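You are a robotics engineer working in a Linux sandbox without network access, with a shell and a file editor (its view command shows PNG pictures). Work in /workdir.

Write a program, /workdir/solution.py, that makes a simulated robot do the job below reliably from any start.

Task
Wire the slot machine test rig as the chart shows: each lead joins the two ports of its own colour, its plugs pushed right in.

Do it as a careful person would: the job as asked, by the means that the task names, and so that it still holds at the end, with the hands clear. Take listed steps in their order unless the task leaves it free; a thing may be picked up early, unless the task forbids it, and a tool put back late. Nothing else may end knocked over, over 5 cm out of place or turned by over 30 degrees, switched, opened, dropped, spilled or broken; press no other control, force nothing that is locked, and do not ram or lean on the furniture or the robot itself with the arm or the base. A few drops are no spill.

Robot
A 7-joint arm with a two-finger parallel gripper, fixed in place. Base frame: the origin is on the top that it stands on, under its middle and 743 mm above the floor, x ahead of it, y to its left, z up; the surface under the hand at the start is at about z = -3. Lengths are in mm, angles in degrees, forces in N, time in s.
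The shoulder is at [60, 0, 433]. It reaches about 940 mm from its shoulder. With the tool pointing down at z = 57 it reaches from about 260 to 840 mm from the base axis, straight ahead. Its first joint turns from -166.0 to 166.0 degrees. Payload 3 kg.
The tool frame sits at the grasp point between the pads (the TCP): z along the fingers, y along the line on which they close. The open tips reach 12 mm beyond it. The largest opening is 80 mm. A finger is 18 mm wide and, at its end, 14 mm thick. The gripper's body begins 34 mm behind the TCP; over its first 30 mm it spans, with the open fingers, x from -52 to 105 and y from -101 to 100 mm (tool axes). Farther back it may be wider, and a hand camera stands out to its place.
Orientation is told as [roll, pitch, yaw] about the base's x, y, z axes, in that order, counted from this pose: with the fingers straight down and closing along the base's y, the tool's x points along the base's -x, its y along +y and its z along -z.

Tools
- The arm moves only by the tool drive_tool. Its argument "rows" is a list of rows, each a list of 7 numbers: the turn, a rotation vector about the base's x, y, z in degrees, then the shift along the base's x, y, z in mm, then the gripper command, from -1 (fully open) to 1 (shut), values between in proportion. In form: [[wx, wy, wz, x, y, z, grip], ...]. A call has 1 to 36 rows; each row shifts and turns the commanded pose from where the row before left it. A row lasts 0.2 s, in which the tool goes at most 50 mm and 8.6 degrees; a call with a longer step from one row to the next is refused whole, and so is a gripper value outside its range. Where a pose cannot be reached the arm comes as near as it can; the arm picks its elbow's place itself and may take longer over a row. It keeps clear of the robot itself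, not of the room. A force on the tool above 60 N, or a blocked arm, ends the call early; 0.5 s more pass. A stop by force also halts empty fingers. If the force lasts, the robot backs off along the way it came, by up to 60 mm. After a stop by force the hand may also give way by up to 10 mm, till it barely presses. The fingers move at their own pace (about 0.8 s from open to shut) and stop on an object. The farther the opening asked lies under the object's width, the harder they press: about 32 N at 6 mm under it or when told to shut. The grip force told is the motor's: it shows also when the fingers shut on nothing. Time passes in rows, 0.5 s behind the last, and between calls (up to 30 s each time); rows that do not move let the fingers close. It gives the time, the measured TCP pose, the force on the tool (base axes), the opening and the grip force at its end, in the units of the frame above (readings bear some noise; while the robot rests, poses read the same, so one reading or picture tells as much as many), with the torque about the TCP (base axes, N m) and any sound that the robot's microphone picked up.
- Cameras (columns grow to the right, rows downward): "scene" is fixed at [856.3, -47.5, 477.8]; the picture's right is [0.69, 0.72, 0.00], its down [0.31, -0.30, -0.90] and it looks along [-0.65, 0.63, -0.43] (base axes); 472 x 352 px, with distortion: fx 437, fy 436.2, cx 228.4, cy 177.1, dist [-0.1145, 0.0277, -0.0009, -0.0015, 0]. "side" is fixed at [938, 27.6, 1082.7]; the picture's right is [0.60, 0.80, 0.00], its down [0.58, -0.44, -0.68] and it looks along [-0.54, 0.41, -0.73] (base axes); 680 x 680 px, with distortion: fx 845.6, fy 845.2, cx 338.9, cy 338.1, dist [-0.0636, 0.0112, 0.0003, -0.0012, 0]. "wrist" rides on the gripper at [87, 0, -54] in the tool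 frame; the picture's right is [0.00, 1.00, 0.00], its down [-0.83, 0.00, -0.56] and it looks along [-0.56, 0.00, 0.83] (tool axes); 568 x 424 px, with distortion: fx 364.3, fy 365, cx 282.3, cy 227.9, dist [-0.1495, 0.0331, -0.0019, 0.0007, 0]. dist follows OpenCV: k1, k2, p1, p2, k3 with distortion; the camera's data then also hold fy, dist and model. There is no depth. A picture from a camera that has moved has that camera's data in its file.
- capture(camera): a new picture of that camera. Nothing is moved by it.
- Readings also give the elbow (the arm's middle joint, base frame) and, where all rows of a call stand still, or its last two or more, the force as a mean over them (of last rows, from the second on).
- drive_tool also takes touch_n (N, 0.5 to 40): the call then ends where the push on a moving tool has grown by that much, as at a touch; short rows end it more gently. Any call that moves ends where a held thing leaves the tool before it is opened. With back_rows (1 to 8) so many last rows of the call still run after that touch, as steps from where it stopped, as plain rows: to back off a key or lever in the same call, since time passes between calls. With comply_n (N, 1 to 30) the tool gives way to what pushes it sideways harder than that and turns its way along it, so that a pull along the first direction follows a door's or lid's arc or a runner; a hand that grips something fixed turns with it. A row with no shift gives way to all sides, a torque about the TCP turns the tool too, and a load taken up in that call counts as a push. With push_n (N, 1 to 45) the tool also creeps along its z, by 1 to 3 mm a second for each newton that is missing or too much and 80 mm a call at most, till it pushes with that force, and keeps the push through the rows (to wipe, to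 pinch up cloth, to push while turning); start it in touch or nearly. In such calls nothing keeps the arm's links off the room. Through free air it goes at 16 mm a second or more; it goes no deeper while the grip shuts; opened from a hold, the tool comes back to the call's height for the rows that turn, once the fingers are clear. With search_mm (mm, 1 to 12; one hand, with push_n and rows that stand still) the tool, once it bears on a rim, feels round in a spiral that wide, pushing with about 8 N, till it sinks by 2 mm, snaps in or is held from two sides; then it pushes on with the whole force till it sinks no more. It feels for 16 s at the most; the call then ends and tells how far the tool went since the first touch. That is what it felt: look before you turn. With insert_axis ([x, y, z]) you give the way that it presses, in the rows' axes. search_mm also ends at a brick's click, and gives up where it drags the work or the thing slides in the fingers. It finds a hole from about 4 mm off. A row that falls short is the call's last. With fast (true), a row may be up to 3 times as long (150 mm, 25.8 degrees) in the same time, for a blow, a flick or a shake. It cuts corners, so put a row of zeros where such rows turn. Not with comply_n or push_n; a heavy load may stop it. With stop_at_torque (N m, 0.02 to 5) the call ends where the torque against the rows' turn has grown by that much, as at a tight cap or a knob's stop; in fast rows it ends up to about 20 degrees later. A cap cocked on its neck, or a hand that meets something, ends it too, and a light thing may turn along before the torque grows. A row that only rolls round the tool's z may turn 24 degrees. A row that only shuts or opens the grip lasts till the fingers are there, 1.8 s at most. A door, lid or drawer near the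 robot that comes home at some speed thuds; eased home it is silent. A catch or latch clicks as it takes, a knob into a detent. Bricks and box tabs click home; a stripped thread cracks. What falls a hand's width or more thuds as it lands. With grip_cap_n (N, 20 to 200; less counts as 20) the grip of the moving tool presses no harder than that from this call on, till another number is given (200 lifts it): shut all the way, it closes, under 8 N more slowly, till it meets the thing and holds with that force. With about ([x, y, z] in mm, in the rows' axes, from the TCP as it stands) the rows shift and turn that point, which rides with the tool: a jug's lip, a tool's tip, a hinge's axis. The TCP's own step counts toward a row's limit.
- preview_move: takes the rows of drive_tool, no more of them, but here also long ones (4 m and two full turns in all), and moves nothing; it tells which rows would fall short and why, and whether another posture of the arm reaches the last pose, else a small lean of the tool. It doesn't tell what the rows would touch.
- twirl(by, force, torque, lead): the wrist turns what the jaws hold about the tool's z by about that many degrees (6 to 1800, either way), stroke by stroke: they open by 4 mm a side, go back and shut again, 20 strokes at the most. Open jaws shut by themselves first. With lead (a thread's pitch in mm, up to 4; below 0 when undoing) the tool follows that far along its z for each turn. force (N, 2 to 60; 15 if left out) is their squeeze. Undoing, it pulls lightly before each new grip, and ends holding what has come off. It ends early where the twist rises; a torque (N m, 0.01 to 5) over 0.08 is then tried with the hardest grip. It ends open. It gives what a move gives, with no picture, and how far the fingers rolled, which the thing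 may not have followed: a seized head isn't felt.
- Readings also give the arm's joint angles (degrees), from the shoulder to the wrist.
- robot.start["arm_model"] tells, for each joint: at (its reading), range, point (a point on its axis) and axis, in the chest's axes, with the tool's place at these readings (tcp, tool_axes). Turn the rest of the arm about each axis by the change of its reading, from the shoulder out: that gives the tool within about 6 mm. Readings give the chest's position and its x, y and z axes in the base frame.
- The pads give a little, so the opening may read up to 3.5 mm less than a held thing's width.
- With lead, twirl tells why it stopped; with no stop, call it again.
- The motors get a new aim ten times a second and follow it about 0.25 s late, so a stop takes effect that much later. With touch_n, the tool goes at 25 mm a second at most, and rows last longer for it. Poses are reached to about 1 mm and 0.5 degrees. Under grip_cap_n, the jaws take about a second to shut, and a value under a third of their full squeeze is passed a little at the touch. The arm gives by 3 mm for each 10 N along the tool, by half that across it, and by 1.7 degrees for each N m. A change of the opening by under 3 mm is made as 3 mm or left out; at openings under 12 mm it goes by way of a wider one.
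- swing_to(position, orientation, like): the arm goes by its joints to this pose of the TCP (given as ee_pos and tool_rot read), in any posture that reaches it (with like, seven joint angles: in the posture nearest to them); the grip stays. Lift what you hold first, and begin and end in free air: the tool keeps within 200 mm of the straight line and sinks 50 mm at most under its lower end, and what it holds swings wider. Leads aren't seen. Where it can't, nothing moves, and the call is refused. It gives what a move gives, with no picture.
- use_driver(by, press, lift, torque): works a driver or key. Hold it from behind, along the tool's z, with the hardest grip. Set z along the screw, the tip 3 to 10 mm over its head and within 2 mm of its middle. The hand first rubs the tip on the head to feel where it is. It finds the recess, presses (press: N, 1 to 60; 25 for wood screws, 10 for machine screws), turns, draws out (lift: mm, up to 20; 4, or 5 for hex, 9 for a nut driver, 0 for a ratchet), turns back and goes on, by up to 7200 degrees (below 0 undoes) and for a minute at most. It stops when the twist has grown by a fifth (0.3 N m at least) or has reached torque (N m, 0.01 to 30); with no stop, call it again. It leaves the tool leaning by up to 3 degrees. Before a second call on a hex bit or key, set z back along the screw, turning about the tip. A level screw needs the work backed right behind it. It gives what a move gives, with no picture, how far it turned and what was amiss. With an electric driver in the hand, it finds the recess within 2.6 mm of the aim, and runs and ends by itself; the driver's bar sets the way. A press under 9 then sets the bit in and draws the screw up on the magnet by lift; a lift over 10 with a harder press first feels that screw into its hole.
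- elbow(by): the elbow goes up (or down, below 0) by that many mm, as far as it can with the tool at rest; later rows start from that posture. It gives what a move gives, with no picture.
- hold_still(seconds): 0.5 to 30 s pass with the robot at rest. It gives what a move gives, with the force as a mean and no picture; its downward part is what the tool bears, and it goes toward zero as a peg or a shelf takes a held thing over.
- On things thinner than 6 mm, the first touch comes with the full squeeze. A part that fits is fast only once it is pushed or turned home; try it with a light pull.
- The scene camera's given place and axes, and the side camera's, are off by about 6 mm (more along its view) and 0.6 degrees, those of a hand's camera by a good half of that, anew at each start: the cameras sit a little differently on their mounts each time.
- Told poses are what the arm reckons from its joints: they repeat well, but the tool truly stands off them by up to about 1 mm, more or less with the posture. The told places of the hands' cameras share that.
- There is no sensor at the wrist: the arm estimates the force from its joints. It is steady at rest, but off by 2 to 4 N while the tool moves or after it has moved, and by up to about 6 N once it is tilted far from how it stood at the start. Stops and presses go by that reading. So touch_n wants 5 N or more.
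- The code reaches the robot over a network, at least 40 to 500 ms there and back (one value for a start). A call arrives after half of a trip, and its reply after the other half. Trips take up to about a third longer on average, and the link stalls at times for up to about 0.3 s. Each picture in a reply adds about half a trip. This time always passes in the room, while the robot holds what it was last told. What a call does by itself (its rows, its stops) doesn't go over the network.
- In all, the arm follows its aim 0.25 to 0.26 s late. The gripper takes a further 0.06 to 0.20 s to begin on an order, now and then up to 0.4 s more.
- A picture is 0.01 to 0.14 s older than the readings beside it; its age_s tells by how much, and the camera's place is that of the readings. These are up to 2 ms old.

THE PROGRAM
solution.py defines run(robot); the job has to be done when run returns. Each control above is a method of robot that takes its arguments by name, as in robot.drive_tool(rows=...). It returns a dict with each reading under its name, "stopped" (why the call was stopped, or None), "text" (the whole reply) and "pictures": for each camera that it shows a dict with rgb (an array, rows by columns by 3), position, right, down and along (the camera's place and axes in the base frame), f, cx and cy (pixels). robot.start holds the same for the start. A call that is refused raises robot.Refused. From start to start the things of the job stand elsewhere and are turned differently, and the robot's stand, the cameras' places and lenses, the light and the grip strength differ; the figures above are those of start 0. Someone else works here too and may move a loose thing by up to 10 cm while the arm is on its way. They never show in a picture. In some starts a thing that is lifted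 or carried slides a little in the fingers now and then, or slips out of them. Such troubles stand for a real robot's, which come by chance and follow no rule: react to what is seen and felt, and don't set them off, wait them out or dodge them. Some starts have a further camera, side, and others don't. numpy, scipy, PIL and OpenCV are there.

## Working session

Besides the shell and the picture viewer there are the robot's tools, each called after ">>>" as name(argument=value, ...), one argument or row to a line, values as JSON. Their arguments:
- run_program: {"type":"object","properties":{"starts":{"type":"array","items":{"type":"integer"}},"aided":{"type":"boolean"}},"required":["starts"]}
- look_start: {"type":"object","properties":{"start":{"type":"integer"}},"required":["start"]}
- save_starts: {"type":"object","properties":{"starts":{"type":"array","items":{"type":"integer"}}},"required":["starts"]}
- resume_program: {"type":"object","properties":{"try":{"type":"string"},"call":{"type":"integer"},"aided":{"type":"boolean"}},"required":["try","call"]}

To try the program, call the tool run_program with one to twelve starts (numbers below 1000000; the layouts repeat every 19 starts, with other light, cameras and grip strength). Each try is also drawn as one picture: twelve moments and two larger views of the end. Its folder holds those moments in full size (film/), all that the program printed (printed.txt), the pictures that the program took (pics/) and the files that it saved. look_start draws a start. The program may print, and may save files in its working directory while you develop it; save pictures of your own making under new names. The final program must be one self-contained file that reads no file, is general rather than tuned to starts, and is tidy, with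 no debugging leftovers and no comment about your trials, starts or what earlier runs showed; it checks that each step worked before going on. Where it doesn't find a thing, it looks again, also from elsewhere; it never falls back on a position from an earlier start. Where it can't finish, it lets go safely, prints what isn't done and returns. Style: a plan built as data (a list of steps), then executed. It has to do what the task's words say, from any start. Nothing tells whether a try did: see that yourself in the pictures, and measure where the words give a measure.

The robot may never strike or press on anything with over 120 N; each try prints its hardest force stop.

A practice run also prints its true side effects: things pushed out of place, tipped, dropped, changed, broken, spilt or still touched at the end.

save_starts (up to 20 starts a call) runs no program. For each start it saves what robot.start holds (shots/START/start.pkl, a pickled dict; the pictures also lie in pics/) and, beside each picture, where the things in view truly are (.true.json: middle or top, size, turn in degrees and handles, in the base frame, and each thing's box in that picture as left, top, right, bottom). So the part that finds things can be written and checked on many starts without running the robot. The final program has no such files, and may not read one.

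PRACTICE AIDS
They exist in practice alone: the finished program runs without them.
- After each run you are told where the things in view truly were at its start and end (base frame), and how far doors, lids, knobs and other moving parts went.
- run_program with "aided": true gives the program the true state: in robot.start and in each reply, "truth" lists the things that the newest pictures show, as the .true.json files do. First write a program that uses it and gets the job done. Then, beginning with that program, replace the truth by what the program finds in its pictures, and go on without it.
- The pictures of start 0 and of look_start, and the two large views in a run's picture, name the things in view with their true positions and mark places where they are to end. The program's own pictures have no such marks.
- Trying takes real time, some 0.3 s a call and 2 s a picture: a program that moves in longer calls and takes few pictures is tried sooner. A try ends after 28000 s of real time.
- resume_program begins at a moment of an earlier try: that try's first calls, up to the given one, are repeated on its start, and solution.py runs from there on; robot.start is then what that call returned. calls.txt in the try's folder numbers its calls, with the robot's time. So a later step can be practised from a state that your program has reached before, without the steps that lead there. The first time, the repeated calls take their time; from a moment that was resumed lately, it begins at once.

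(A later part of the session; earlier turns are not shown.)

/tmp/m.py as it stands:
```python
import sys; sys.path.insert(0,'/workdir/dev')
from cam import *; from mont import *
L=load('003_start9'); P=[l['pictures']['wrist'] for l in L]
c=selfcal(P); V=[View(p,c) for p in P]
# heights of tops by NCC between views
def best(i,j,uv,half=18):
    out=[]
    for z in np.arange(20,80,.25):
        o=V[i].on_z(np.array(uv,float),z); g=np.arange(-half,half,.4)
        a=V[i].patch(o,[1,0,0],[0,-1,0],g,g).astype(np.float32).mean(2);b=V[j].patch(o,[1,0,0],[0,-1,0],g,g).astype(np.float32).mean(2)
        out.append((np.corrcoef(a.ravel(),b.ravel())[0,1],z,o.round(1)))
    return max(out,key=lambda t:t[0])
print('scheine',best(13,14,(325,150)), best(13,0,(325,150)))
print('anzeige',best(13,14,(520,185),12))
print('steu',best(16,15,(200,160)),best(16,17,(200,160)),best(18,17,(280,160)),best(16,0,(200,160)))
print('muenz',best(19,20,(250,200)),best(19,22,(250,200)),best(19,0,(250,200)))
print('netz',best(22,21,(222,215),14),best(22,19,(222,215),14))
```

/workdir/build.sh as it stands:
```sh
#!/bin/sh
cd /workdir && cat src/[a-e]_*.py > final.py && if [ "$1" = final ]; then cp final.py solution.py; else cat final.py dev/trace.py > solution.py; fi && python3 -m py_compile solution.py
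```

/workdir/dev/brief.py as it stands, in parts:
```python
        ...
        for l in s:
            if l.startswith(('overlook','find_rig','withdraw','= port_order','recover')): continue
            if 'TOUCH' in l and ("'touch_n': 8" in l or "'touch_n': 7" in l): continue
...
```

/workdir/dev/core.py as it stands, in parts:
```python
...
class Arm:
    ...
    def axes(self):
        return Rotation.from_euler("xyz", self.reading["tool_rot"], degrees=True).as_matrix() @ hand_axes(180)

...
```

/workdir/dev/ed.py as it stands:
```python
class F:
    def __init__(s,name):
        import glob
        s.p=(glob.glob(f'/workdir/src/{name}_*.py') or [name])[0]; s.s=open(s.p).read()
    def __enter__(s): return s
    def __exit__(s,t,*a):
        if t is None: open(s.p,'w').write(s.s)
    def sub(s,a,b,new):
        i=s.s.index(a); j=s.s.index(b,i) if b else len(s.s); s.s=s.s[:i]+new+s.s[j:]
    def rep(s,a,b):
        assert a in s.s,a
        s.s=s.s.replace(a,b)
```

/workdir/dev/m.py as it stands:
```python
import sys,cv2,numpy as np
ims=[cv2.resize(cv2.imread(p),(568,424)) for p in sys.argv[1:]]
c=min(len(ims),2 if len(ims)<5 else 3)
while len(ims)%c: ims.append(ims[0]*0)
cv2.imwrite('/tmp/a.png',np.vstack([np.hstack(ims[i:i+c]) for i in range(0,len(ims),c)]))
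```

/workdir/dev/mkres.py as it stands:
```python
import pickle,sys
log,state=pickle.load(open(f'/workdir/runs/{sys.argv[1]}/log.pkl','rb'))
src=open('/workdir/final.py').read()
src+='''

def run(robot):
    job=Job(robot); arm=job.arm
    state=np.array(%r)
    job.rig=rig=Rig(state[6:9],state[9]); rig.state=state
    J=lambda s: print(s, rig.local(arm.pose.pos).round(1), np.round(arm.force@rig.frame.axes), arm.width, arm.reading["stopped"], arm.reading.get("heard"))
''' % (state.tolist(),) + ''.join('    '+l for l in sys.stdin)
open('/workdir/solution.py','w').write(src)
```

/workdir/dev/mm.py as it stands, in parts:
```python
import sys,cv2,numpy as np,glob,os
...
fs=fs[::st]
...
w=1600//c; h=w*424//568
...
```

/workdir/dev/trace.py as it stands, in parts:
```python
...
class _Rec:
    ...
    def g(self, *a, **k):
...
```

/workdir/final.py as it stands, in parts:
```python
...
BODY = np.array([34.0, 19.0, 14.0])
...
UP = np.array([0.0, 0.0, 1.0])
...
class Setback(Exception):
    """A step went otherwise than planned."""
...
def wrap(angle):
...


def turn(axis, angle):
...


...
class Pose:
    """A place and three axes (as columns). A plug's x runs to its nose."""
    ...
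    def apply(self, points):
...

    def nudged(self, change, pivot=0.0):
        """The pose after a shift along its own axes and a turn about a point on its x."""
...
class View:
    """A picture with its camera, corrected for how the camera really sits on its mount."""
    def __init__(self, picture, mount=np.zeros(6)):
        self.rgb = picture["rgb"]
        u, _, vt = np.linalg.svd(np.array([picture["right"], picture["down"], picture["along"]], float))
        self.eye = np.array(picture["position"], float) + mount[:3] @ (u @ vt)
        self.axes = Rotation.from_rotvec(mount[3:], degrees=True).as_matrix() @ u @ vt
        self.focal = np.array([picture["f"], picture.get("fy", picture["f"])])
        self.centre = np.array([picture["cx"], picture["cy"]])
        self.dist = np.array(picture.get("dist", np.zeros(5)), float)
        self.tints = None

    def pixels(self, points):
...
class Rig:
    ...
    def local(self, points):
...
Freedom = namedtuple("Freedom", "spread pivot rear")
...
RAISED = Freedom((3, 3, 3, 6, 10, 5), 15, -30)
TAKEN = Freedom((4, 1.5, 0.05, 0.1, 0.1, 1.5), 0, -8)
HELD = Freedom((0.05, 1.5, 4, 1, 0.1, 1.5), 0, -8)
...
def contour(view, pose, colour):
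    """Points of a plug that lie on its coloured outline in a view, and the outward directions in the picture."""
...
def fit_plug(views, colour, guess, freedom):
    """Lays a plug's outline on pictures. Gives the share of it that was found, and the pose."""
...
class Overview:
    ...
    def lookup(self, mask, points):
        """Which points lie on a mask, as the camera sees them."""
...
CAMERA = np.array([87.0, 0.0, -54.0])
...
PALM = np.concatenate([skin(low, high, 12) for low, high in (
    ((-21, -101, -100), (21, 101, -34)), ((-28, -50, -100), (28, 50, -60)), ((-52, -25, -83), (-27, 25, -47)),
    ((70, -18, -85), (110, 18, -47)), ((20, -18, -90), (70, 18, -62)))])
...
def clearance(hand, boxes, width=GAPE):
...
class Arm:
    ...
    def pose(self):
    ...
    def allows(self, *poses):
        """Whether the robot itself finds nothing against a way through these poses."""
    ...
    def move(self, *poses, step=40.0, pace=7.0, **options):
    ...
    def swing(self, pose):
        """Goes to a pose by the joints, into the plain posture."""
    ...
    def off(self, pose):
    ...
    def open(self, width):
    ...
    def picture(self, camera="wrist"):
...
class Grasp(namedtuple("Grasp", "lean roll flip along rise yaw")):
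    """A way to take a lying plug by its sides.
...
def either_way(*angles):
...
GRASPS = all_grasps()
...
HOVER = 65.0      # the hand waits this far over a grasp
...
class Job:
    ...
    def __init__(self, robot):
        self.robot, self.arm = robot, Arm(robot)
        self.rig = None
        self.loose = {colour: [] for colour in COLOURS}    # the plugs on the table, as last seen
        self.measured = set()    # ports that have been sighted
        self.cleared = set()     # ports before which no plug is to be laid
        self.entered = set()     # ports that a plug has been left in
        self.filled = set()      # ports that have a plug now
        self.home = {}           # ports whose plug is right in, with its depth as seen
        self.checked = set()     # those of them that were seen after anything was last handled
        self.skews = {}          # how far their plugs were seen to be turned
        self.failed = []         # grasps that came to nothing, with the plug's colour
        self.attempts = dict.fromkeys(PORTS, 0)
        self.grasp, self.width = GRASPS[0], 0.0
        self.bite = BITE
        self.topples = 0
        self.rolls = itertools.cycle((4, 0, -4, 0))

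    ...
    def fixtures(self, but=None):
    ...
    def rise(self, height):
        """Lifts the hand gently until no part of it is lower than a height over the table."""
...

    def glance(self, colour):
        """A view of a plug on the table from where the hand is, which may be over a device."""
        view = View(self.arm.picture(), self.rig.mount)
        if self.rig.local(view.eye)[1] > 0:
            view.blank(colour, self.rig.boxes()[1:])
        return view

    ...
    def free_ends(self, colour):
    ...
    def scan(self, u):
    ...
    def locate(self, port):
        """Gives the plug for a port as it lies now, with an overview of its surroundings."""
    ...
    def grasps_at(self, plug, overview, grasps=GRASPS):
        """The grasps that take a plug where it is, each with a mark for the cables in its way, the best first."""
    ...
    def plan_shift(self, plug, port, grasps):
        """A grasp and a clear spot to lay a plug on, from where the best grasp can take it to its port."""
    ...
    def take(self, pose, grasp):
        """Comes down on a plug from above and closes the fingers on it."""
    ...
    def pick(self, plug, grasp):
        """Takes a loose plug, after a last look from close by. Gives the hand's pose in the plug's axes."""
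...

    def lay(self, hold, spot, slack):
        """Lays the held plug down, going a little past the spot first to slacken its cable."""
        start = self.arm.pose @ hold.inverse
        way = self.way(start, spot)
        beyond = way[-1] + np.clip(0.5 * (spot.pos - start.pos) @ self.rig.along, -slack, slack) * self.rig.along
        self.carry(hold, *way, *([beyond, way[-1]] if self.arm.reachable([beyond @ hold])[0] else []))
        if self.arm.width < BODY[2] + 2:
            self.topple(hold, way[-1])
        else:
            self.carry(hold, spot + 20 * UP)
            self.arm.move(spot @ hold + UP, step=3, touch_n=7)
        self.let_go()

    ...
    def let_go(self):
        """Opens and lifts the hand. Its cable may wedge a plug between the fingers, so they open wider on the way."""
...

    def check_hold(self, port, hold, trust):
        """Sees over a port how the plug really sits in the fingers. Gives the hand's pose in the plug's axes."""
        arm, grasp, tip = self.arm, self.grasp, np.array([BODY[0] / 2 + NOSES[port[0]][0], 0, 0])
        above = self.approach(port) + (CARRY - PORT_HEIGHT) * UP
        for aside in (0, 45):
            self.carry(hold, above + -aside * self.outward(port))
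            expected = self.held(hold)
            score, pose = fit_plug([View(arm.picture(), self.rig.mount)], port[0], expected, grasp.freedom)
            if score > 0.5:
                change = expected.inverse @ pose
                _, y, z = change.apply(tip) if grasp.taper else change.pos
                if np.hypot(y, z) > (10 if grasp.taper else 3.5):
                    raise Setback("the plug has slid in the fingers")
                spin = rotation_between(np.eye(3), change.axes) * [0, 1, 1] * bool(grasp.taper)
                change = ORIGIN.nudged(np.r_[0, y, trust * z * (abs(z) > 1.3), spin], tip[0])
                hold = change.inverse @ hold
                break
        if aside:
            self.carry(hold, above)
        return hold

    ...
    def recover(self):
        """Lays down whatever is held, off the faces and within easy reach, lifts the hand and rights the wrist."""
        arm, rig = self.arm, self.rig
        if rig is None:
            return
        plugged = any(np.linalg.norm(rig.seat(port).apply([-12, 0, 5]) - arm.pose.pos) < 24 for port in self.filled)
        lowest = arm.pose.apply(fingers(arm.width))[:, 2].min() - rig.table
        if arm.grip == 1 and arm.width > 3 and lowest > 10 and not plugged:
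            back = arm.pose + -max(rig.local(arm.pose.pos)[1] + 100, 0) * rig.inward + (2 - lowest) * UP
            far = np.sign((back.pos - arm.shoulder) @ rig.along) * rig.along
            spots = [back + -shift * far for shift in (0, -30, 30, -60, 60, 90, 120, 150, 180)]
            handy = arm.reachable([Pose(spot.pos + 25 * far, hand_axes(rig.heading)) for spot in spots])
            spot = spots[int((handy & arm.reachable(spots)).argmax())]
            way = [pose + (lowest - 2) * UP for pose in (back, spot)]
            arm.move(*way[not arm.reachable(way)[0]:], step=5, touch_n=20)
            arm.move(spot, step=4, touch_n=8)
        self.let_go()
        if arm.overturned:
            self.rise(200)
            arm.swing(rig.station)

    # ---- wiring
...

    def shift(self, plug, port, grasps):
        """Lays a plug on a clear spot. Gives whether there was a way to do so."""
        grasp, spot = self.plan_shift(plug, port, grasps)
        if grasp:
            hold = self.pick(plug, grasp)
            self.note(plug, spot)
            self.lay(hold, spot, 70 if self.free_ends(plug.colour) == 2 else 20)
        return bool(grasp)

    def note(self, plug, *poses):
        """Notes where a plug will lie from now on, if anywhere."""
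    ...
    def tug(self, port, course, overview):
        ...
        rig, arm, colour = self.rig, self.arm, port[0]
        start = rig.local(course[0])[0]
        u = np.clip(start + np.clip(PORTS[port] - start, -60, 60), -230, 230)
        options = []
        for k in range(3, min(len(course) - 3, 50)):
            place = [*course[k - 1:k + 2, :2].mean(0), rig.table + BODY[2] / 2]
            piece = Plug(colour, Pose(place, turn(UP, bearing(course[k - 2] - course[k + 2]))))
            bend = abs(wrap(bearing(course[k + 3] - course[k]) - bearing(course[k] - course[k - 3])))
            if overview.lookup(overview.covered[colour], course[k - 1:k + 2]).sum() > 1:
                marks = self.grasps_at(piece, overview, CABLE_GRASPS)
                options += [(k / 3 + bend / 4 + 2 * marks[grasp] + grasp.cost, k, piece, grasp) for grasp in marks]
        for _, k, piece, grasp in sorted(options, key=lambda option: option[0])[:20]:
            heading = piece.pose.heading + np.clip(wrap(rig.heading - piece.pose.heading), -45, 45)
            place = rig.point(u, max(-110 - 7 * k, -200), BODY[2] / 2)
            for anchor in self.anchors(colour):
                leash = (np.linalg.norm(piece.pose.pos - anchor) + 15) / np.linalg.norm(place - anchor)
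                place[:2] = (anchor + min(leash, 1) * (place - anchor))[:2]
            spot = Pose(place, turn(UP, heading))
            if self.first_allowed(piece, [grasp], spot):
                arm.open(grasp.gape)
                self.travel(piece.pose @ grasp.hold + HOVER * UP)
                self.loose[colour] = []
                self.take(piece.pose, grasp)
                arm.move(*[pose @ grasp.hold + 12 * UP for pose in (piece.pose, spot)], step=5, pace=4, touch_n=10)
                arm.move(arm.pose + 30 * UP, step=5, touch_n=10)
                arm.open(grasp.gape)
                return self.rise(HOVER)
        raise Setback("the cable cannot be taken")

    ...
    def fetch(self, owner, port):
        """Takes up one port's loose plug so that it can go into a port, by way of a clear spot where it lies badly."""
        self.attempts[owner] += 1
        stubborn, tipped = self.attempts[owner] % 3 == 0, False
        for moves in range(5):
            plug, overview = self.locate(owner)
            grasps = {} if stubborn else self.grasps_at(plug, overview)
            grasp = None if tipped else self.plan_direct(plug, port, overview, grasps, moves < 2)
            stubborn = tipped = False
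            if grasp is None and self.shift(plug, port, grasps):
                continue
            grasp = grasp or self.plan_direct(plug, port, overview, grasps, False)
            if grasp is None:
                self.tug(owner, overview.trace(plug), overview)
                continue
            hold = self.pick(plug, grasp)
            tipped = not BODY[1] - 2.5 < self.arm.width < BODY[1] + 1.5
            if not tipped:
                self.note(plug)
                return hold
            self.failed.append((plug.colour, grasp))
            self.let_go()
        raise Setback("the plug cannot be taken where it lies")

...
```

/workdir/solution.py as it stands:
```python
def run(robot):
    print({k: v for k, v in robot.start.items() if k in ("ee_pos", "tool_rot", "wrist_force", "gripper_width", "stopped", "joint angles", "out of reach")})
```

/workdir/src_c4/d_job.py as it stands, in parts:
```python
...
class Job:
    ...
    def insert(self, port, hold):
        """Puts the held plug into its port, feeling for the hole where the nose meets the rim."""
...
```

View /tmp/a.png

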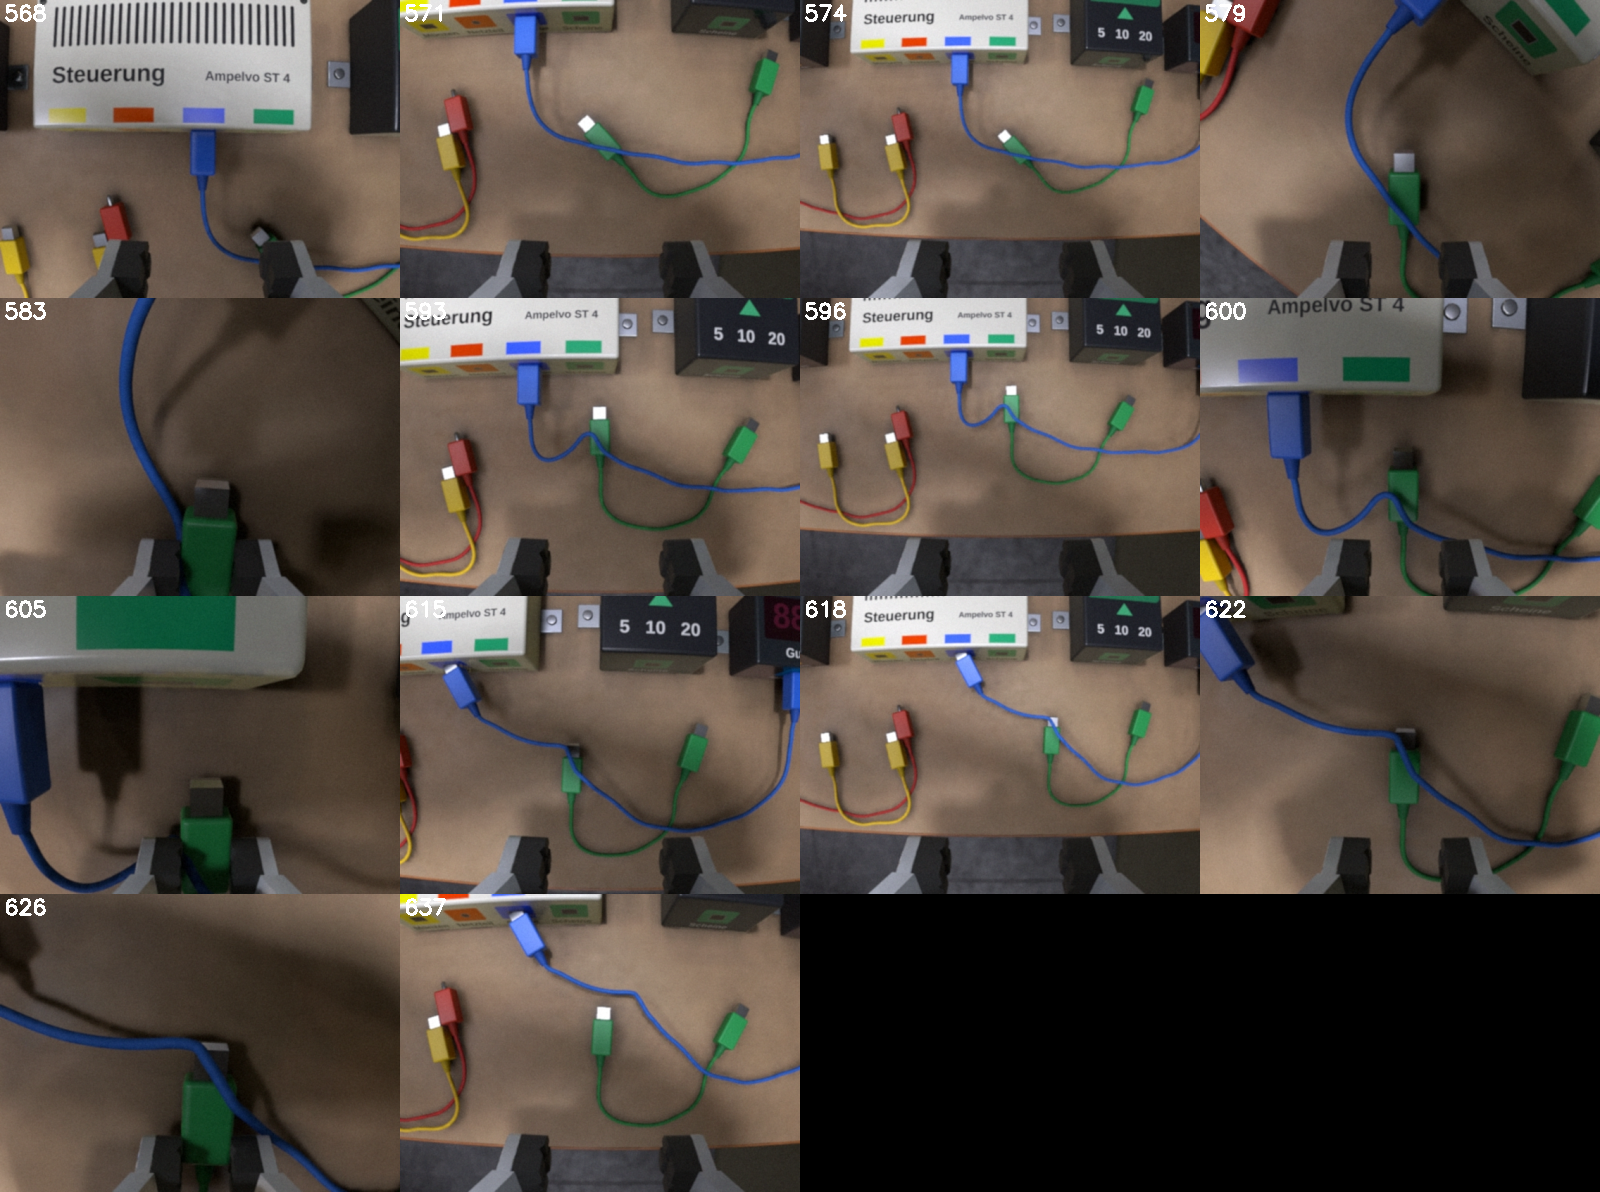

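```bash
cd /workdir && for d in runs/0{39,40,43,46,51}_*; do [ -f $d/say.txt ] && echo "$(basename $d | sed 's/_start/:/') $(grep '= port_order' $d/say.txt | sed 's/= port_order//; s/yellow /y/g; s/red /r/g; s/blue /b/g; s/green /g/g; s/hub/H/g; s/unit/U/g; s/[][]//g') | $(awk '/port_order/{f=1} f&&/^connect|^make_room/{cur=substr($1,1,1) substr($2,2,1) toupper(substr($3,1,1))} f&&/ lay /{printf "%s-lay ",cur} f&&/ tug /{printf "%s-TUG ",cur} f&&/!!/{printf "%s-!! ",cur}' $d/say.txt | cut -c1-110)"; done
```

```text
039:7603  gH yU gU rH yH bH rU | mgH-lay cbH-lay 
039:7605  yH gH yU gU bH rH rU | 
039:7607  yU bH gH gU rH yH rU bU | mrH-lay cbU-lay 
039:7608  yH gH yU gU bH rH rU | 
039:7610  gH gU bH rH yH yU rU | cbH-lay cyH-lay 
039:7611  yH gH yU gU rH bH rU bU | cyU-lay 
039:7614  yH yU gU bH gH rH rU | 
039:7616  yH gH yU gU bH rH rU | cgH-lay 
040:7600  yH yU gU rH bH gH rU | 
040:7601  yH yU gU bH gH rH rU | cgU-lay cbH-lay 
040:7602  yH gH yU gU bH rH rU | cgH-lay 
040:7604  gU rH yH yU bH gH rU | cyH-lay 
040:7606  yH gH yU gU rH bH rU bU | cgU-lay 
040:7609  yH gH yU gU bH rH rU | cgU-lay 
040:7612  gH gU bH rH yH yU rU | 
040:7613  gH yU gU rH yH bH rU | cgH-TUG cgH-TUG cgH-!! cgH-TUG cgH-TUG cgH-!! cgH-TUG cgH-TUG cgH-!! cgH-TUG cgH-TUG cgH-!! cgH-TUG cgH-TUG cg
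040:7615  gH gU bH rH yH yU rU bU | cbU-lay 
040:7617  yH yU bH gH gU rH rU | cgH-lay crU-lay 
040:7618  rH yH yU bH gU gH rU | mrH-lay mbH-lay 
043:11402  yH gH yU gU bH rH rU | cgH-lay 
043:11413  gH yU gU rH yH bH rU | 
043:13313  gH yU gU rH yH bH rU | 
043:9501  yH yU gU rH bH gH rU | cgU-lay cbH-lay cgH-lay cgH-lay 
043:9502  yH gH yU gU bH rH rU | 
043:9505  yH gH yU gU bH rH rU | 
043:9513  yU gU rH yH bH gH rU | 
043:9517  yH yU bH gH gU rH rU | cgH-lay crU-lay 
046:11401  yH yU gU rH bH gH rU | cgU-lay cbH-lay cgH-lay 
046:13301  yH yU gU bH gH rH rU | cbH-lay cgH-lay 
046:13302  gH yH yU gU rH bH rU | mgH-lay cbH-!! cbH-!! cbH-TUG cbH-lay 
046:15213  yU gU rH yH bH gH rU | 
046:9500  yH yU gU rH bH gH rU | crH-lay 
046:9501  yH yU rH bH gH gU rU | cgH-lay cgU-lay 
046:9502  yH gH yU gU bH rH rU | 
046:9504  gH gU rH yH yU bH rU | cyH-lay 
046:9512  rH yH yU bH gH gU rU | cgH-lay 
051:190013  yU gU rH yH bH gH rU | 
051:190018  rH yH yU bH gH gU rU | mrH-lay mbH-lay 
```

```bash
cd /workdir && python3 dev/mm.py 047_start190018 82 316
```

```text
36
```

View /tmp/a.png

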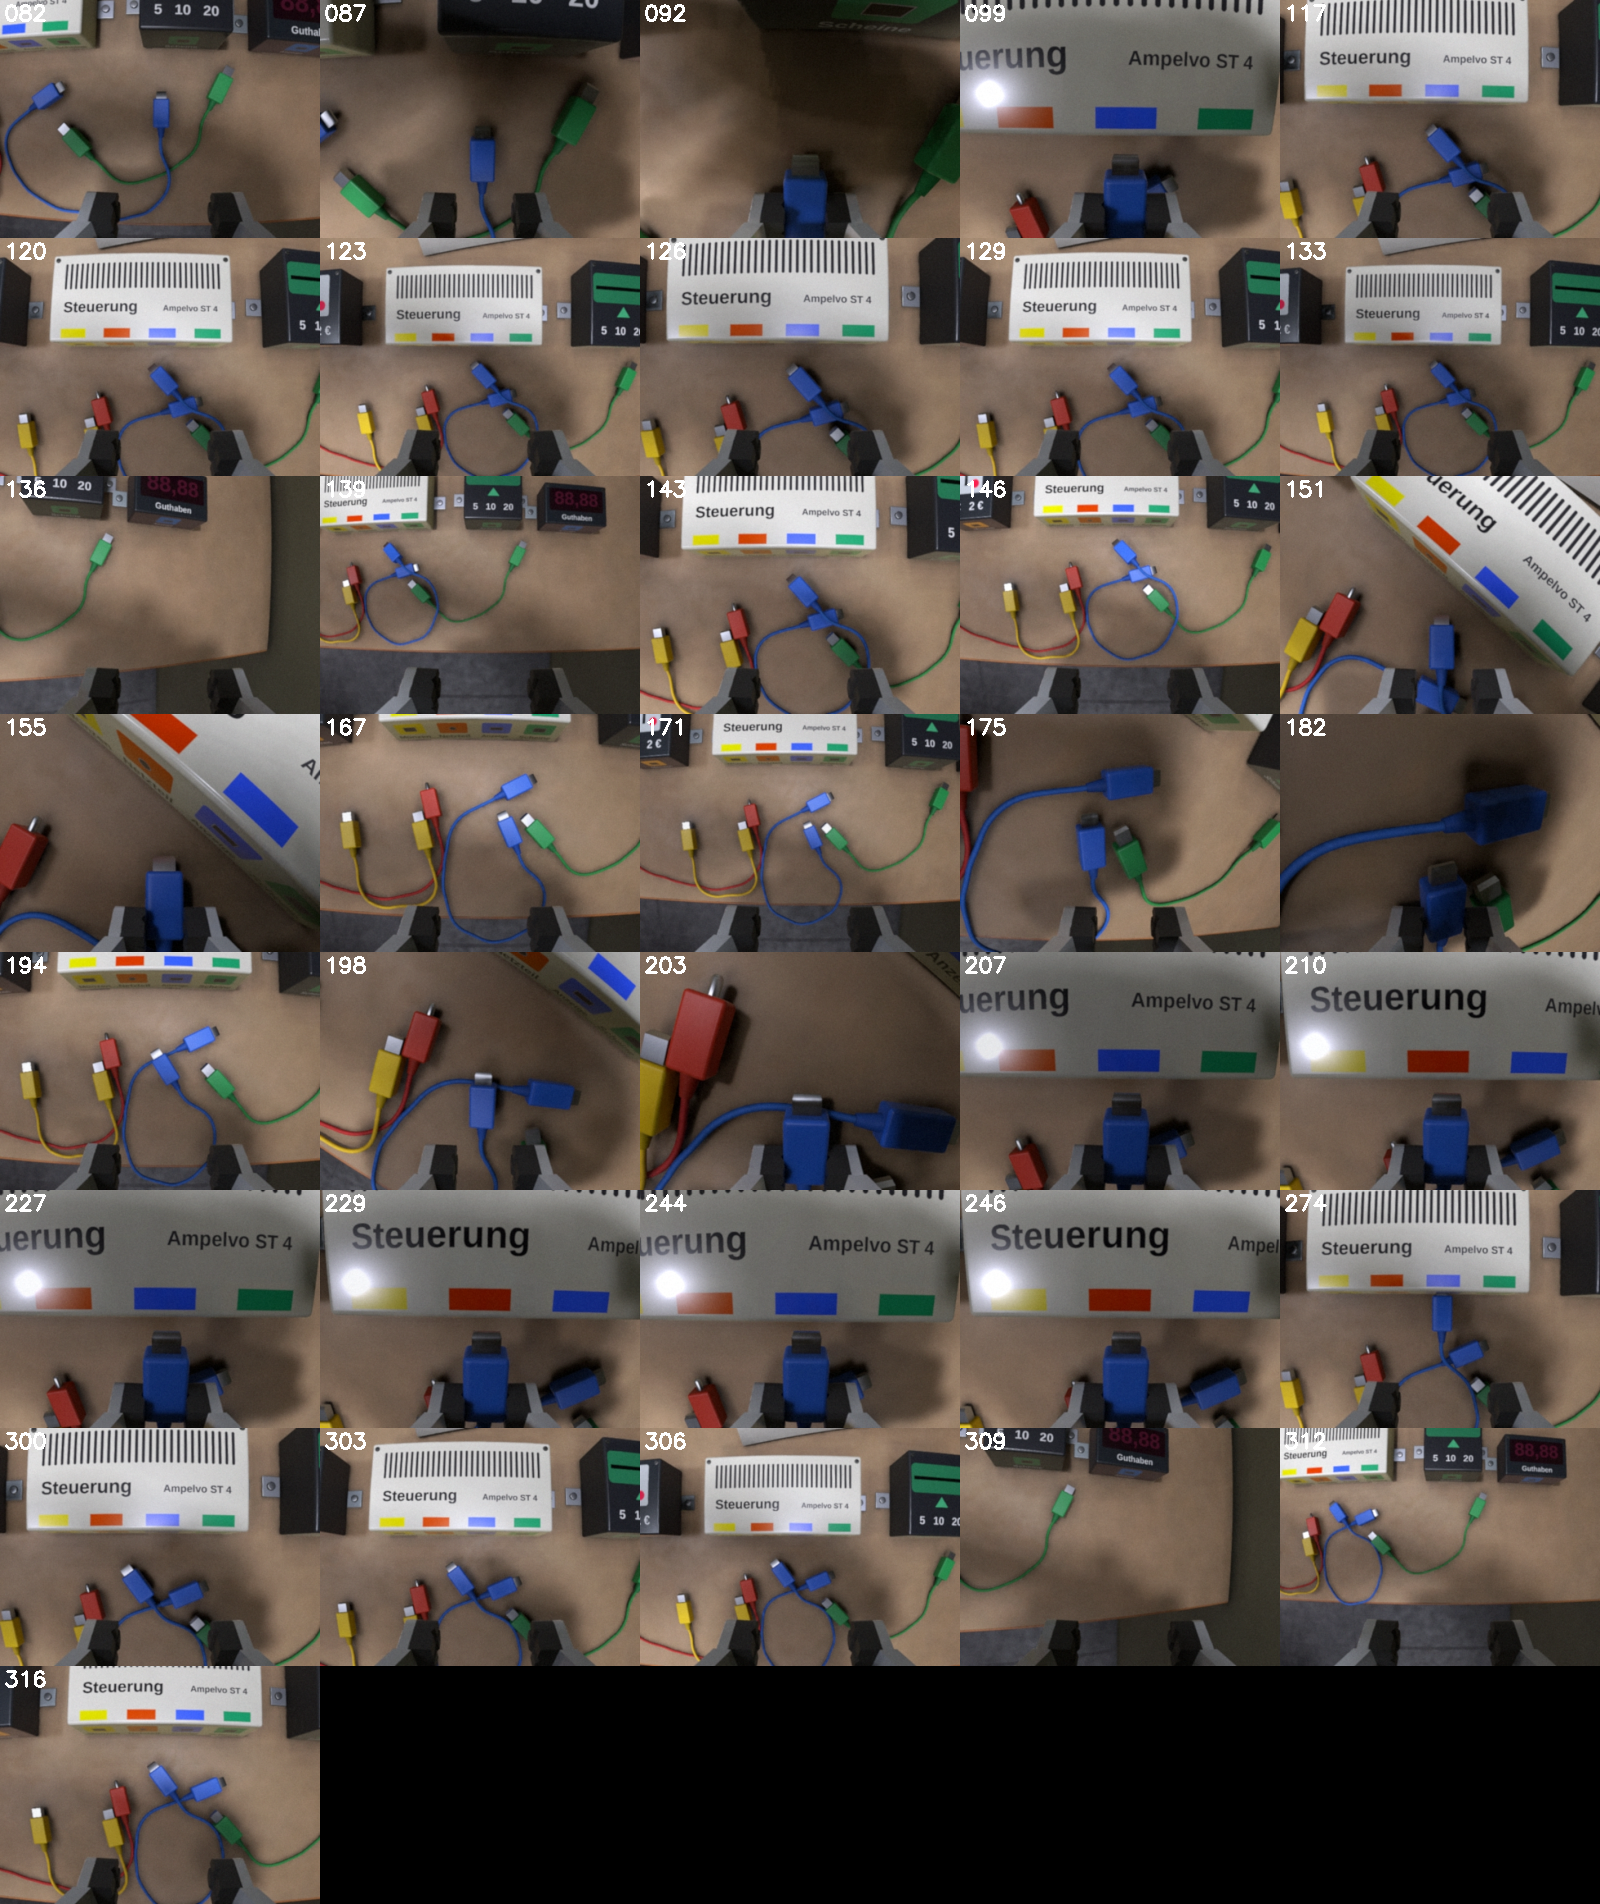

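```bash
cd /workdir && for d in runs/0{39,40,43,46,51}_*; do [ -f $d/say.txt ] && echo "$(basename $d | sed 's/_start/:/') $(awk '/port_order/{exit} /^ *ease/{printf "[%s %s] ",$(NF-3),$(NF-2)} /inspect/{gsub(/p\(/,"",$4); printf "x%s ",$4} / take P.* R\(/{printf "R "} /!!/{printf "!%s-%s ",$2,$6 $7 $8} /^ *push/{printf "PUSH "}' $d/say.txt | cut -c1-260)"; done
```

```text
039:7603 [8:7.3 9:5.9] x-5.6 R [9:6.7 10:5.3] PUSH x1.2 
039:7605 [9:6.7 11:6.3] x-6.1 R [10:7.2 10:6.1] PUSH x0.6 
039:7607 
039:7608 [4:6.4 6:5.5] x-5.7 R [6:7.1 6:6.2] PUSH x0.6 
039:7610 !lay-caughtonsomething [7:7.0 9:5.9] x-5.9 R [8:6.9 10:6.1] PUSH x1.3 
039:7611 
039:7614 [9:6.5 11:5.6] x-5.3 R [11:6.4 12:5.2] PUSH x0.2 
039:7616 [5:6.8 5:5.8] x-5.0 R [3:6.6 3:5.8] PUSH x0.7 
040:7600 !take-didnotclose [4:6.3 5:5.6] x-5.8 R [28:7.6 19:-1.0snap] PUSH x1.0 
040:7601 [10:7.0 13:6.3] x-17.8 !regrip-felloutw x-18.1 [18:6.5 18:4.9] x-5.9 R [23:7.1 27:5.6] PUSH x-0.8 
040:7602 [5:6.7 6:6.2] x-5.1 R [5:6.3 4:5.1] PUSH x1.6 
040:7604 [5:6.6 6:6.1] x-5.1 R [7:6.5 8:5.6] PUSH x-0.4 
040:7606 
040:7609 [11:7.0 10:5.2] x-5.3 R [7:7.1 7:5.3] PUSH x1.2 
040:7612 [17:6.3 18:4.9] x-3.4 R !pull-didnotcome x-3.2 [9:7.1 10:5.9] x-6.7 R [13:6.9 14:5.3] PUSH x1.1 
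040:7613 [11:6.3 16:6.3] x-6.3 R [-0:6.8 -0:4.7] PUSH xthere !inspect-noplaceto xthere !inspect-noplaceto xthere !inspect-noplaceto xthere !inspect-noplaceto xthere !inspect-noplaceto xthere !inspect-noplaceto xthere !inspect-noplaceto xthere !inspect-noplaceto 
040:7615 
040:7617 [6:6.4 6:5.7] x-5.6 R [8:6.5 10:5.5] PUSH x-1.0 
040:7618 [6:7.0 9:6.0] x-5.6 R [7:6.9 8:6.0] PUSH x2.0 
043:11402 [7:7.1 8:6.1] x-5.4 R [8:6.6 10:5.6] PUSH x1.0 
043:11413 [10:6.5 12:5.6] x-5.3 R [17:6.3 17:4.8] PUSH x1.1 
043:13313 [3:6.4 4:5.2] x-5.5 R [3:6.6 4:5.6] PUSH x-0.9 
043:9501 [15:7.2 14:5.4] x-4.3 R !pull-didnotcome x-4.6 [13:7.2 17:6.7] x-5.9 R [38:6.7 42:6.7] [36:7.0 40:6.7] [16:6.4 19:6.3] PUSH x-6.2 R PUSH x1.1 
043:9502 [8:7.2 10:5.9] x-5.3 R [11:6.8 11:5.9] PUSH x-3.3 R PUSH x2.2 
043:9505 [9:6.5 11:6.3] x-4.1 !regrip-felloutw x-4.5 [11:6.0 11:5.5] x-5.6 R [12:6.7 12:5.4] PUSH x1.3 
043:9513 [8:6.8 8:5.7] x-5.7 R [7:7.0 9:6.1] PUSH x1.4 
043:9517 [3:6.8 5:5.9] x-5.6 R [ease 3:5.9] PUSH x1.4 
046:11401 [5:6.5 7:5.7] x-5.1 R [3:6.8 5:6.0] PUSH x0.3 
046:13301 [8:6.7 8:5.5] x-5.6 R [4:6.8 6:6.1] PUSH x0.4 
046:13302 [6:6.7 8:6.3] x-5.5 R [5:6.6 6:6.0] PUSH x-1.0 
046:15213 [3:6.5 4:5.8] x-6.0 R [1:6.9 2:6.1] PUSH x-0.5 
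046:9500 [ease 4:6.2] x-6.1 R [4:6.5 5:5.6] PUSH x1.1 
046:9501 [15:6.7 14:5.9] x-4.7 R [18:6.9 16:4.9] PUSH x1.3 
046:9502 [11:6.8 11:5.5] x-5.3 R [10:6.7 12:5.4] PUSH x-4.3 R PUSH x2.1 
046:9504 [6:6.4 8:6.2] x-6.3 R [16:6.6 16:4.3] PUSH x1.3 
046:9512 [3:7.0 5:6.0] x-6.5 R [8:6.5 9:5.7] PUSH x1.2 
051:190013 [19:6.3 19:4.0] x-2.0 R !pull-didnotcome x-2.3 [11:7.4 12:5.4] x-4.8 R !pull-didnotcome x-4.9 [4:7.8 5:6.9] x-7.1 R [19:7.3 16:5.1] PUSH x-1.8 R PUSH x1.1 
051:190018 [11:6.6 14:5.7] x-5.7 R [14:7.2 16:6.1] PUSH x0.2 
```

```bash
cd /workdir && PYTHONPATH=dev python3 - <<'E'
from ed import F
with F('d') as f:
    f.rep('''    def lay(self, hold, spot, slack):
        """Lays the held plug down, going a little past the spot first to slacken its cable."""
        start = self.arm.pose @ hold.inverse
        way = self.way(start, spot)
        beyond = way[-1] + np.clip(0.5 * (spot.pos - start.pos) @ self.rig.along, -slack, slack) * self.rig.along
''','''    def lay(self, hold, spot, past):
        """Lays the held plug down, going so far past the spot along the row first, which draws its cable along."""
        way = self.way(self.arm.pose @ hold.inverse, spot)
        beyond = way[-1] + past * self.rig.along
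''')
    f.rep('''    def check_hold(self''','''    def shed(self, colour, hold, spot):
        """Sees whether a plug that was laid down clings to a finger. Tilting the hand on the table prises it off."""
        arm, low = self.arm, spot @ hold + 4 * UP
        tilts = [low.nudged(np.r_[0, 0, 0, 0, angle, 0]) for angle in either_way(50, 40, 30)]
        tilts = [tilt for tilt in tilts
                 if clearance(tilt, self.fixtures(), arm.width) > 3 and tilt.apply(PALM)[:, 2].min() > self.rig.table]
        for tilt in tilts + [None]:
            sides = [arm.pose + side * arm.pose.axes[:, 1] for side in either_way((arm.width - BODY[1]) / 2)]
            if best_fit([self.view()], colour, [side @ hold.inverse for side in sides], HELD)[0] < 0.5:
                return
            if tilt and arm.allows(low, tilt):
                arm.move(low, tilt, step=5, pace=4, touch_n=14)
                self.rise(HOVER)
        raise Setback("the plug clings to a finger")

    def check_hold(self''')
    f.rep('''    def glance(self, colour):
        """A view of a plug on the table from where the hand is, which may be over a device."""
        view = View(self.arm.picture(), self.rig.mount)
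''','''    def view(self):
        return View(self.arm.picture(), self.rig.mount)

    def glance(self, colour):
        """A view of a plug on the table from where the hand is, which may be over a device."""
        view = self.view()
''')
    f.rep('''fit_plug([View(arm.picture(), self.rig.mount)], port[0], expected''','''fit_plug([self.view()], port[0], expected''')
    f.rep('''    def shift(self, plug, port, grasps):
        """Lays a plug on a clear spot. Gives whether there was a way to do so."""
        grasp, spot = self.plan_shift(plug, port, grasps)
        if grasp:
            hold = self.pick(plug, grasp)
            self.note(plug, spot)
            self.lay(hold, spot, 70 if self.free_ends(plug.colour) == 2 else 20)
        return bool(grasp)
''','''    def shift(self, plug, port, grasps, via=None):
        """Lays a plug on a clear spot, by way of a given u or of one a little past it. Gives whether it could."""
        grasp, spot = self.plan_shift(plug, port, grasps)
        if grasp:
            start, goal = self.rig.local([plug.pose.pos, spot.pos])[:, 0]
            slack = 70 if self.free_ends(plug.colour) == 2 else 20
            hold = self.pick(plug, grasp)
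            self.note(plug, spot)
            self.lay(hold, spot, np.clip((goal - start) / 2, -slack, slack) if via is None else via - goal)
            self.shed(plug.colour, hold, spot)
        return bool(grasp)

    def haul(self, port):
        """Draws a port's plug nearer by the loose other end of its lead, if it lies far out."""
        hub, outward = (port[0], "hub"), self.outward(port)
        plug, _ = self.locate(port)
        if len(self.loose[port[0]]) == 2 and (plug.pose.pos - self.rig.frame.pos) @ outward > 240:
            mate, overview = self.locate(hub)
            self.shift(mate, hub, self.grasps_at(mate, overview), -190 * outward @ self.rig.along)
''')
    f.rep('''        """Takes up one port's loose plug so that it can go into a port, by way of a clear spot where it lies badly."""
        self.attempts[owner] += 1
''','''        """Takes up one port's loose plug so that it can go into a port, by way of a clear spot where it lies badly.

        Later attempts first move the plug by its lead, so that they do not fail in the same way.
        """
        self.attempts[owner] += 1
        if self.attempts[owner] % 2 == 0:
            self.haul(owner)
''')
    f.rep('''        """Lays down whatever is held, off the faces and within easy reach, lifts the hand and rights the wrist."""''','''        """Lays down whatever is held, off the faces and within easy reach, and takes the hand back over the hub."""''')
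    f.rep('''        if arm.overturned:
            self.rise(200)
            arm.swing(rig.station)
''','''        if arm.overturned or not arm.allows(rig.station):
            self.rise(200)
            arm.swing(rig.station)
        else:
            arm.move(rig.station)
''')
    f.rep('''            if overview.lookup(overview.covered[colour], course[k - 1:k + 2]).sum() > 1:
''','''            untried = all(np.linalg.norm(piece.pose.pos - other) > 25 for other in self.missed)
            if untried and overview.lookup(overview.covered[colour], course[k - 1:k + 2]).sum() > 1:
''')
    f.rep('''                self.take(piece.pose, grasp)
''','''                self.missed.append(piece.pose.pos)
                self.take(piece.pose, grasp)
                self.missed.clear()
''')
    f.rep('''        self.attempts = dict''','''        self.missed = []         # places where a cable could not be taken
        self.attempts = dict''')
E
./build.sh final; python3 dev/mkres.py 057_start190013 <<'E'
arm.grip = 1.0
view = job.view()
best = max(((fit_plug([view], "blue", arm.pose @ g.hold.inverse, TAKEN), g) for g in GRASPS if g.lean == 0 and abs(g.roll) == 6 and not g.flip and not g.yaw and abs((arm.pose @ g.hold.inverse).axes[2, 1]) < 0.03), key=lambda x: x[0][0])
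(score, pose), g = best
print(score, g, rig.local(pose.pos))
hold = pose.inverse @ arm.pose
spot = Pose([*pose.pos[:2], rig.table + 7], turn(UP, rig.heading))
job.let_go()
global best_fit
bf = best_fit
def best_fit(*a):
    r = bf(*a); print("fit", r[0]); J("at"); return r
job.shed("blue", hold, spot)
E
```

```text
(no output)
```

>>> resume_program(
  try="047_start190013",
  call=58,
)

```text
start 190013: the program ran to its end; ended at 91 s after 6 calls; force stops 0; side effects: rig blue lead a is still touched; picture: runs/060_start190013/film.png
truly, at the start (base frame, mm): red lead middle [449.0, 291.0, -3.0]; red plug middle [308.0, 393.0, 3.0], turned 101.0 degrees; red plug middle [386.0, 137.0, 3.0], turned 120.0 degrees; yellow lead middle [391.0, 298.0, -1.0]; yellow plug middle [317.0, 337.0, 3.0], turned 99.0 degrees; yellow plug middle [326.0, 271.0, 3.0], turned 69.0 degrees; green lead middle [418.0, 543.0, -1.0]; green plug middle [344.0, 528.0, 3.0], turned 43.0 degrees; green plug middle [378.0, 631.0, 3.0], turned 60.0 degrees; blue lead middle [474.0, 514.0, -3.0]; blue plug middle [305.0, 449.0, 3.0], turned 47.0 degrees; blue plug middle [481.0, 687.0, 3.0], turned 50.0 degrees
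truly, at the end (base frame, mm): red lead middle [449.0, 291.0, -3.0]; red plug middle [308.0, 393.0, 3.0], turned 102.0 degrees; red plug middle [386.0, 137.0, 3.0], turned 120.0 degrees; yellow lead middle [391.0, 298.0, -1.0]; yellow plug middle [317.0, 337.0, 3.0], turned 99.0 degrees; yellow plug middle [326.0, 271.0, 3.0], turned 69.0 degrees; green lead middle [418.0, 543.0, -1.0]; green plug middle [344.0, 528.0, 3.0], turned 43.0 degrees; green plug middle [378.0, 631.0, 3.0], turned 60.0 degrees; blue lead middle [515.0, 540.0, 2.0]; blue plug middle [366.0, 436.0, 65.0], turned 81.0 degrees; blue plug middle [484.0, 692.0, 3.0], turned 73.0 degrees; wiring chart middle [-33.0, 463.0, 128.0], turned 90.0 degrees
0.7981566786766052 Grasp(lean=0, roll=6, flip=0, along=-4, rise=4.5, yaw=0) [ 23.53779927 -93.17105236   8.6511406 ]
fit 0.30390751361846924
at [ 24.7 -98.3  80.8] [ 1.  1. -1.] 44.2 None None
```

```bash
cd /workdir && ls runs/060_start190013/pics; cat > /tmp/t.py <<'E'
import sys, pickle, json, glob, cv2
sys.path.insert(0,'/workdir')
from final import *
_,state=pickle.load(open('/workdir/runs/057_start190013/log.pkl','rb'))
def load(p):
    d=json.load(open(p.replace('.png','.json'))); d['rgb']=cv2.imread(p)[...,::-1].copy(); return d
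def hand(d):
    A=np.array([d['right'],d['down'],d['along']]).T
    c,s=np.cos(np.radians(34)),np.sin(np.radians(34))
    T=np.array([[0,1,0],[-c,0,-s],[-s,0,c]]).T
    R=A@T.T
    return Pose(np.array(d['position'])-R@CAMERA,R)
fs=sorted(glob.glob('/workdir/runs/060_start190013/pics/*wrist.png'))
g=Grasp(0,6,0,-4,4.5,0)
d=load(fs[-2]); s,p=fit_plug([View(d,state[:6])],'blue',hand(d)@g.hold.inverse,TAKEN); hold=p.inverse@hand(d); print(s,hold.pos)
for f in [fs[-1]]+[f'/workdir/runs/047_start190013/pics/{n}_wrist.png' for n in ('079','083')]:
    d=load(f); h=hand(d); v=View(d,state[:6])
    for fr in (HELD,TAKEN,RAISED,Freedom((2,3,2,8,5,5),0,-8)):
        for side in (12.6,-12.6):
            e=(h+side*h.axes[:,1])@hold.inverse
            s,p=fit_plug([v],'blue',e,fr); print(round(s,2),(e.inverse@p).pos.round(1),end=' | ')
        print()
    im=d['rgb'][...,::-1].copy()
    for side in (12.6,-12.6):
        e=(h+side*h.axes[:,1])@hold.inverse; s,p=fit_plug([v],'blue',e,HELD)
        pts,_=contour(v,p,'blue')
        for x,y in v.pixels(p.apply(pts[pts[:,0]>-8])): cv2.circle(im,(int(round(x)),int(round(y))),1,(255,255,255),-1)
    cv2.imwrite('/tmp/t_'+f[-13:],im)
E
python3 /tmp/t.py; python3 dev/m.py /tmp/t_*wrist.png
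```

```text
073_wrist.json
073_wrist.png
079_wrist.json
079_wrist.png
0.7448650598526001 [-6.70018465 -1.24749508 12.59720262]
0.06 [-0.   0.9 -1.5] | 0.31 [-0.  -0.3  4. ] | 
0.04 [ 0.6  1.1 -0. ] | 0.84 [-4.1  1.5 -0. ] | 
0.08 [2.1 1.5 2.1] | 0.38 [-5.1  1.5 -0.2] | 
0.04 [ 0.2  1.1 -0.2] | 0.99 [-4.6  1.7  0.1] | 
0.2 [-0.   1.  -1.3] | 0.37 [-0.  -0.3  3.9] | 
0.2 [ 1.1  1.3 -0. ] | 1.0 [-4.2  1.3 -0. ] | 
0.15 [ 1.9  2.2 -0.7] | 0.95 [-5.2  1.4 -0.6] | 
0.22 [0.8 2.3 0.2] | 1.0 [-4.5  1.1  0.6] | 
0.04 [ 0.   0.5 -4.5] | 0.23 [-0.   0.   3.7] | 
0.05 [3.3 1.1 0. ] | 0.8 [-3.8  1.4 -0. ] | 
0.08 [4.9 2.5 2.2] | 0.38 [-5.3  1.5 -0.9] | 
0.06 [ 2.5  1.3 -0.9] | 0.8 [-4.7  1.2 -0.5] | 
```

View /tmp/a.png

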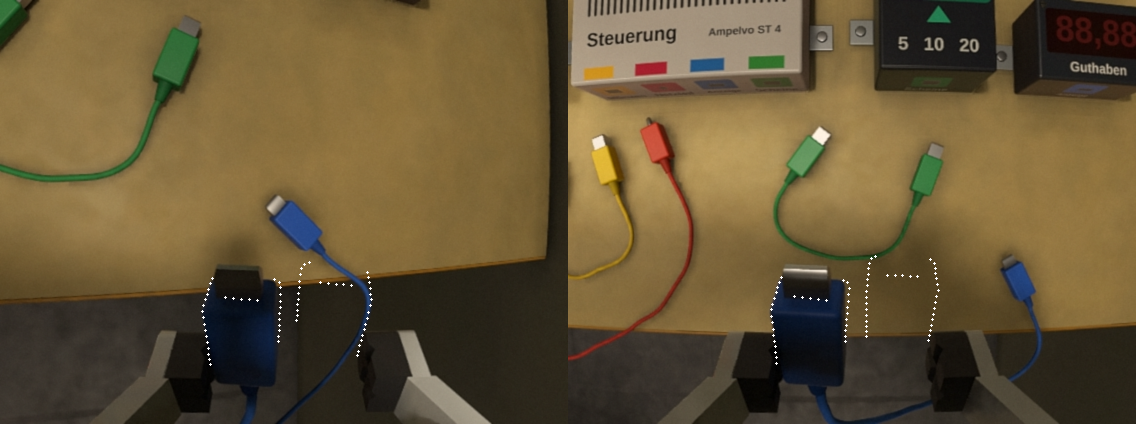

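```bash
cd /workdir && tail -n 22 solution.py | sed -n '/^def run/,$p' > /tmp/body.py; PYTHONPATH=dev python3 - <<'E'
from ed import F
with F('d') as f:
    f.rep("for side in sides], HELD)[0] < 0.5:","for side in sides], TAKEN)[0] < 0.6:")
E
./build.sh final; (echo; cat /tmp/body.py; cat <<'E'
    best_fit = bf
    for u in (250, 0): job.scan(u)
    print([rig.local(p.pose.pos).round() for p in job.loose["blue"]])
    job.haul(("blue", "unit"))
    job.scan(150)
    print([(rig.local(p.pose.pos).round(), wrap(p.pose.heading - rig.heading)) for p in job.loose["blue"]])
E
) >> solution.py; tail -n 28 solution.py | cut -c1-150
```

```text
            print(f"Not done: the {colour} plug at the {kind};", reasons.get(((colour, kind),), "it came out again"))
    if len(job.home) == len(PORTS):
        print("All eight plugs are in.")

def run(robot):
    job=Job(robot); arm=job.arm
    state=np.array([-2.0856734566399453, 1.3100891707648996, -5.232292998304015, -0.17589498188508976, -0.20507942294753728, -0.28098968331215624, 270
    job.rig=rig=Rig(state[6:9],state[9]); rig.state=state
    J=lambda s: print(s, rig.local(arm.pose.pos).round(1), np.round(arm.force@rig.frame.axes), arm.width, arm.reading["stopped"], arm.reading.get("hea
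    arm.grip = 1.0
    view = job.view()
    best = max(((fit_plug([view], "blue", arm.pose @ g.hold.inverse, TAKEN), g) for g in GRASPS if g.lean == 0 and abs(g.roll) == 6 and not g.flip and
    (score, pose), g = best
    print(score, g, rig.local(pose.pos))
    hold = pose.inverse @ arm.pose
    spot = Pose([*pose.pos[:2], rig.table + 7], turn(UP, rig.heading))
    job.let_go()
    global best_fit
    bf = best_fit
    def best_fit(*a):
        r = bf(*a); print("fit", r[0]); J("at"); return r
    job.shed("blue", hold, spot)
    best_fit = bf
    for u in (250, 0): job.scan(u)
    print([rig.local(p.pose.pos).round() for p in job.loose["blue"]])
    job.haul(("blue", "unit"))
    job.scan(150)
    print([(rig.local(p.pose.pos).round(), wrap(p.pose.heading - rig.heading)) for p in job.loose["blue"]])
```

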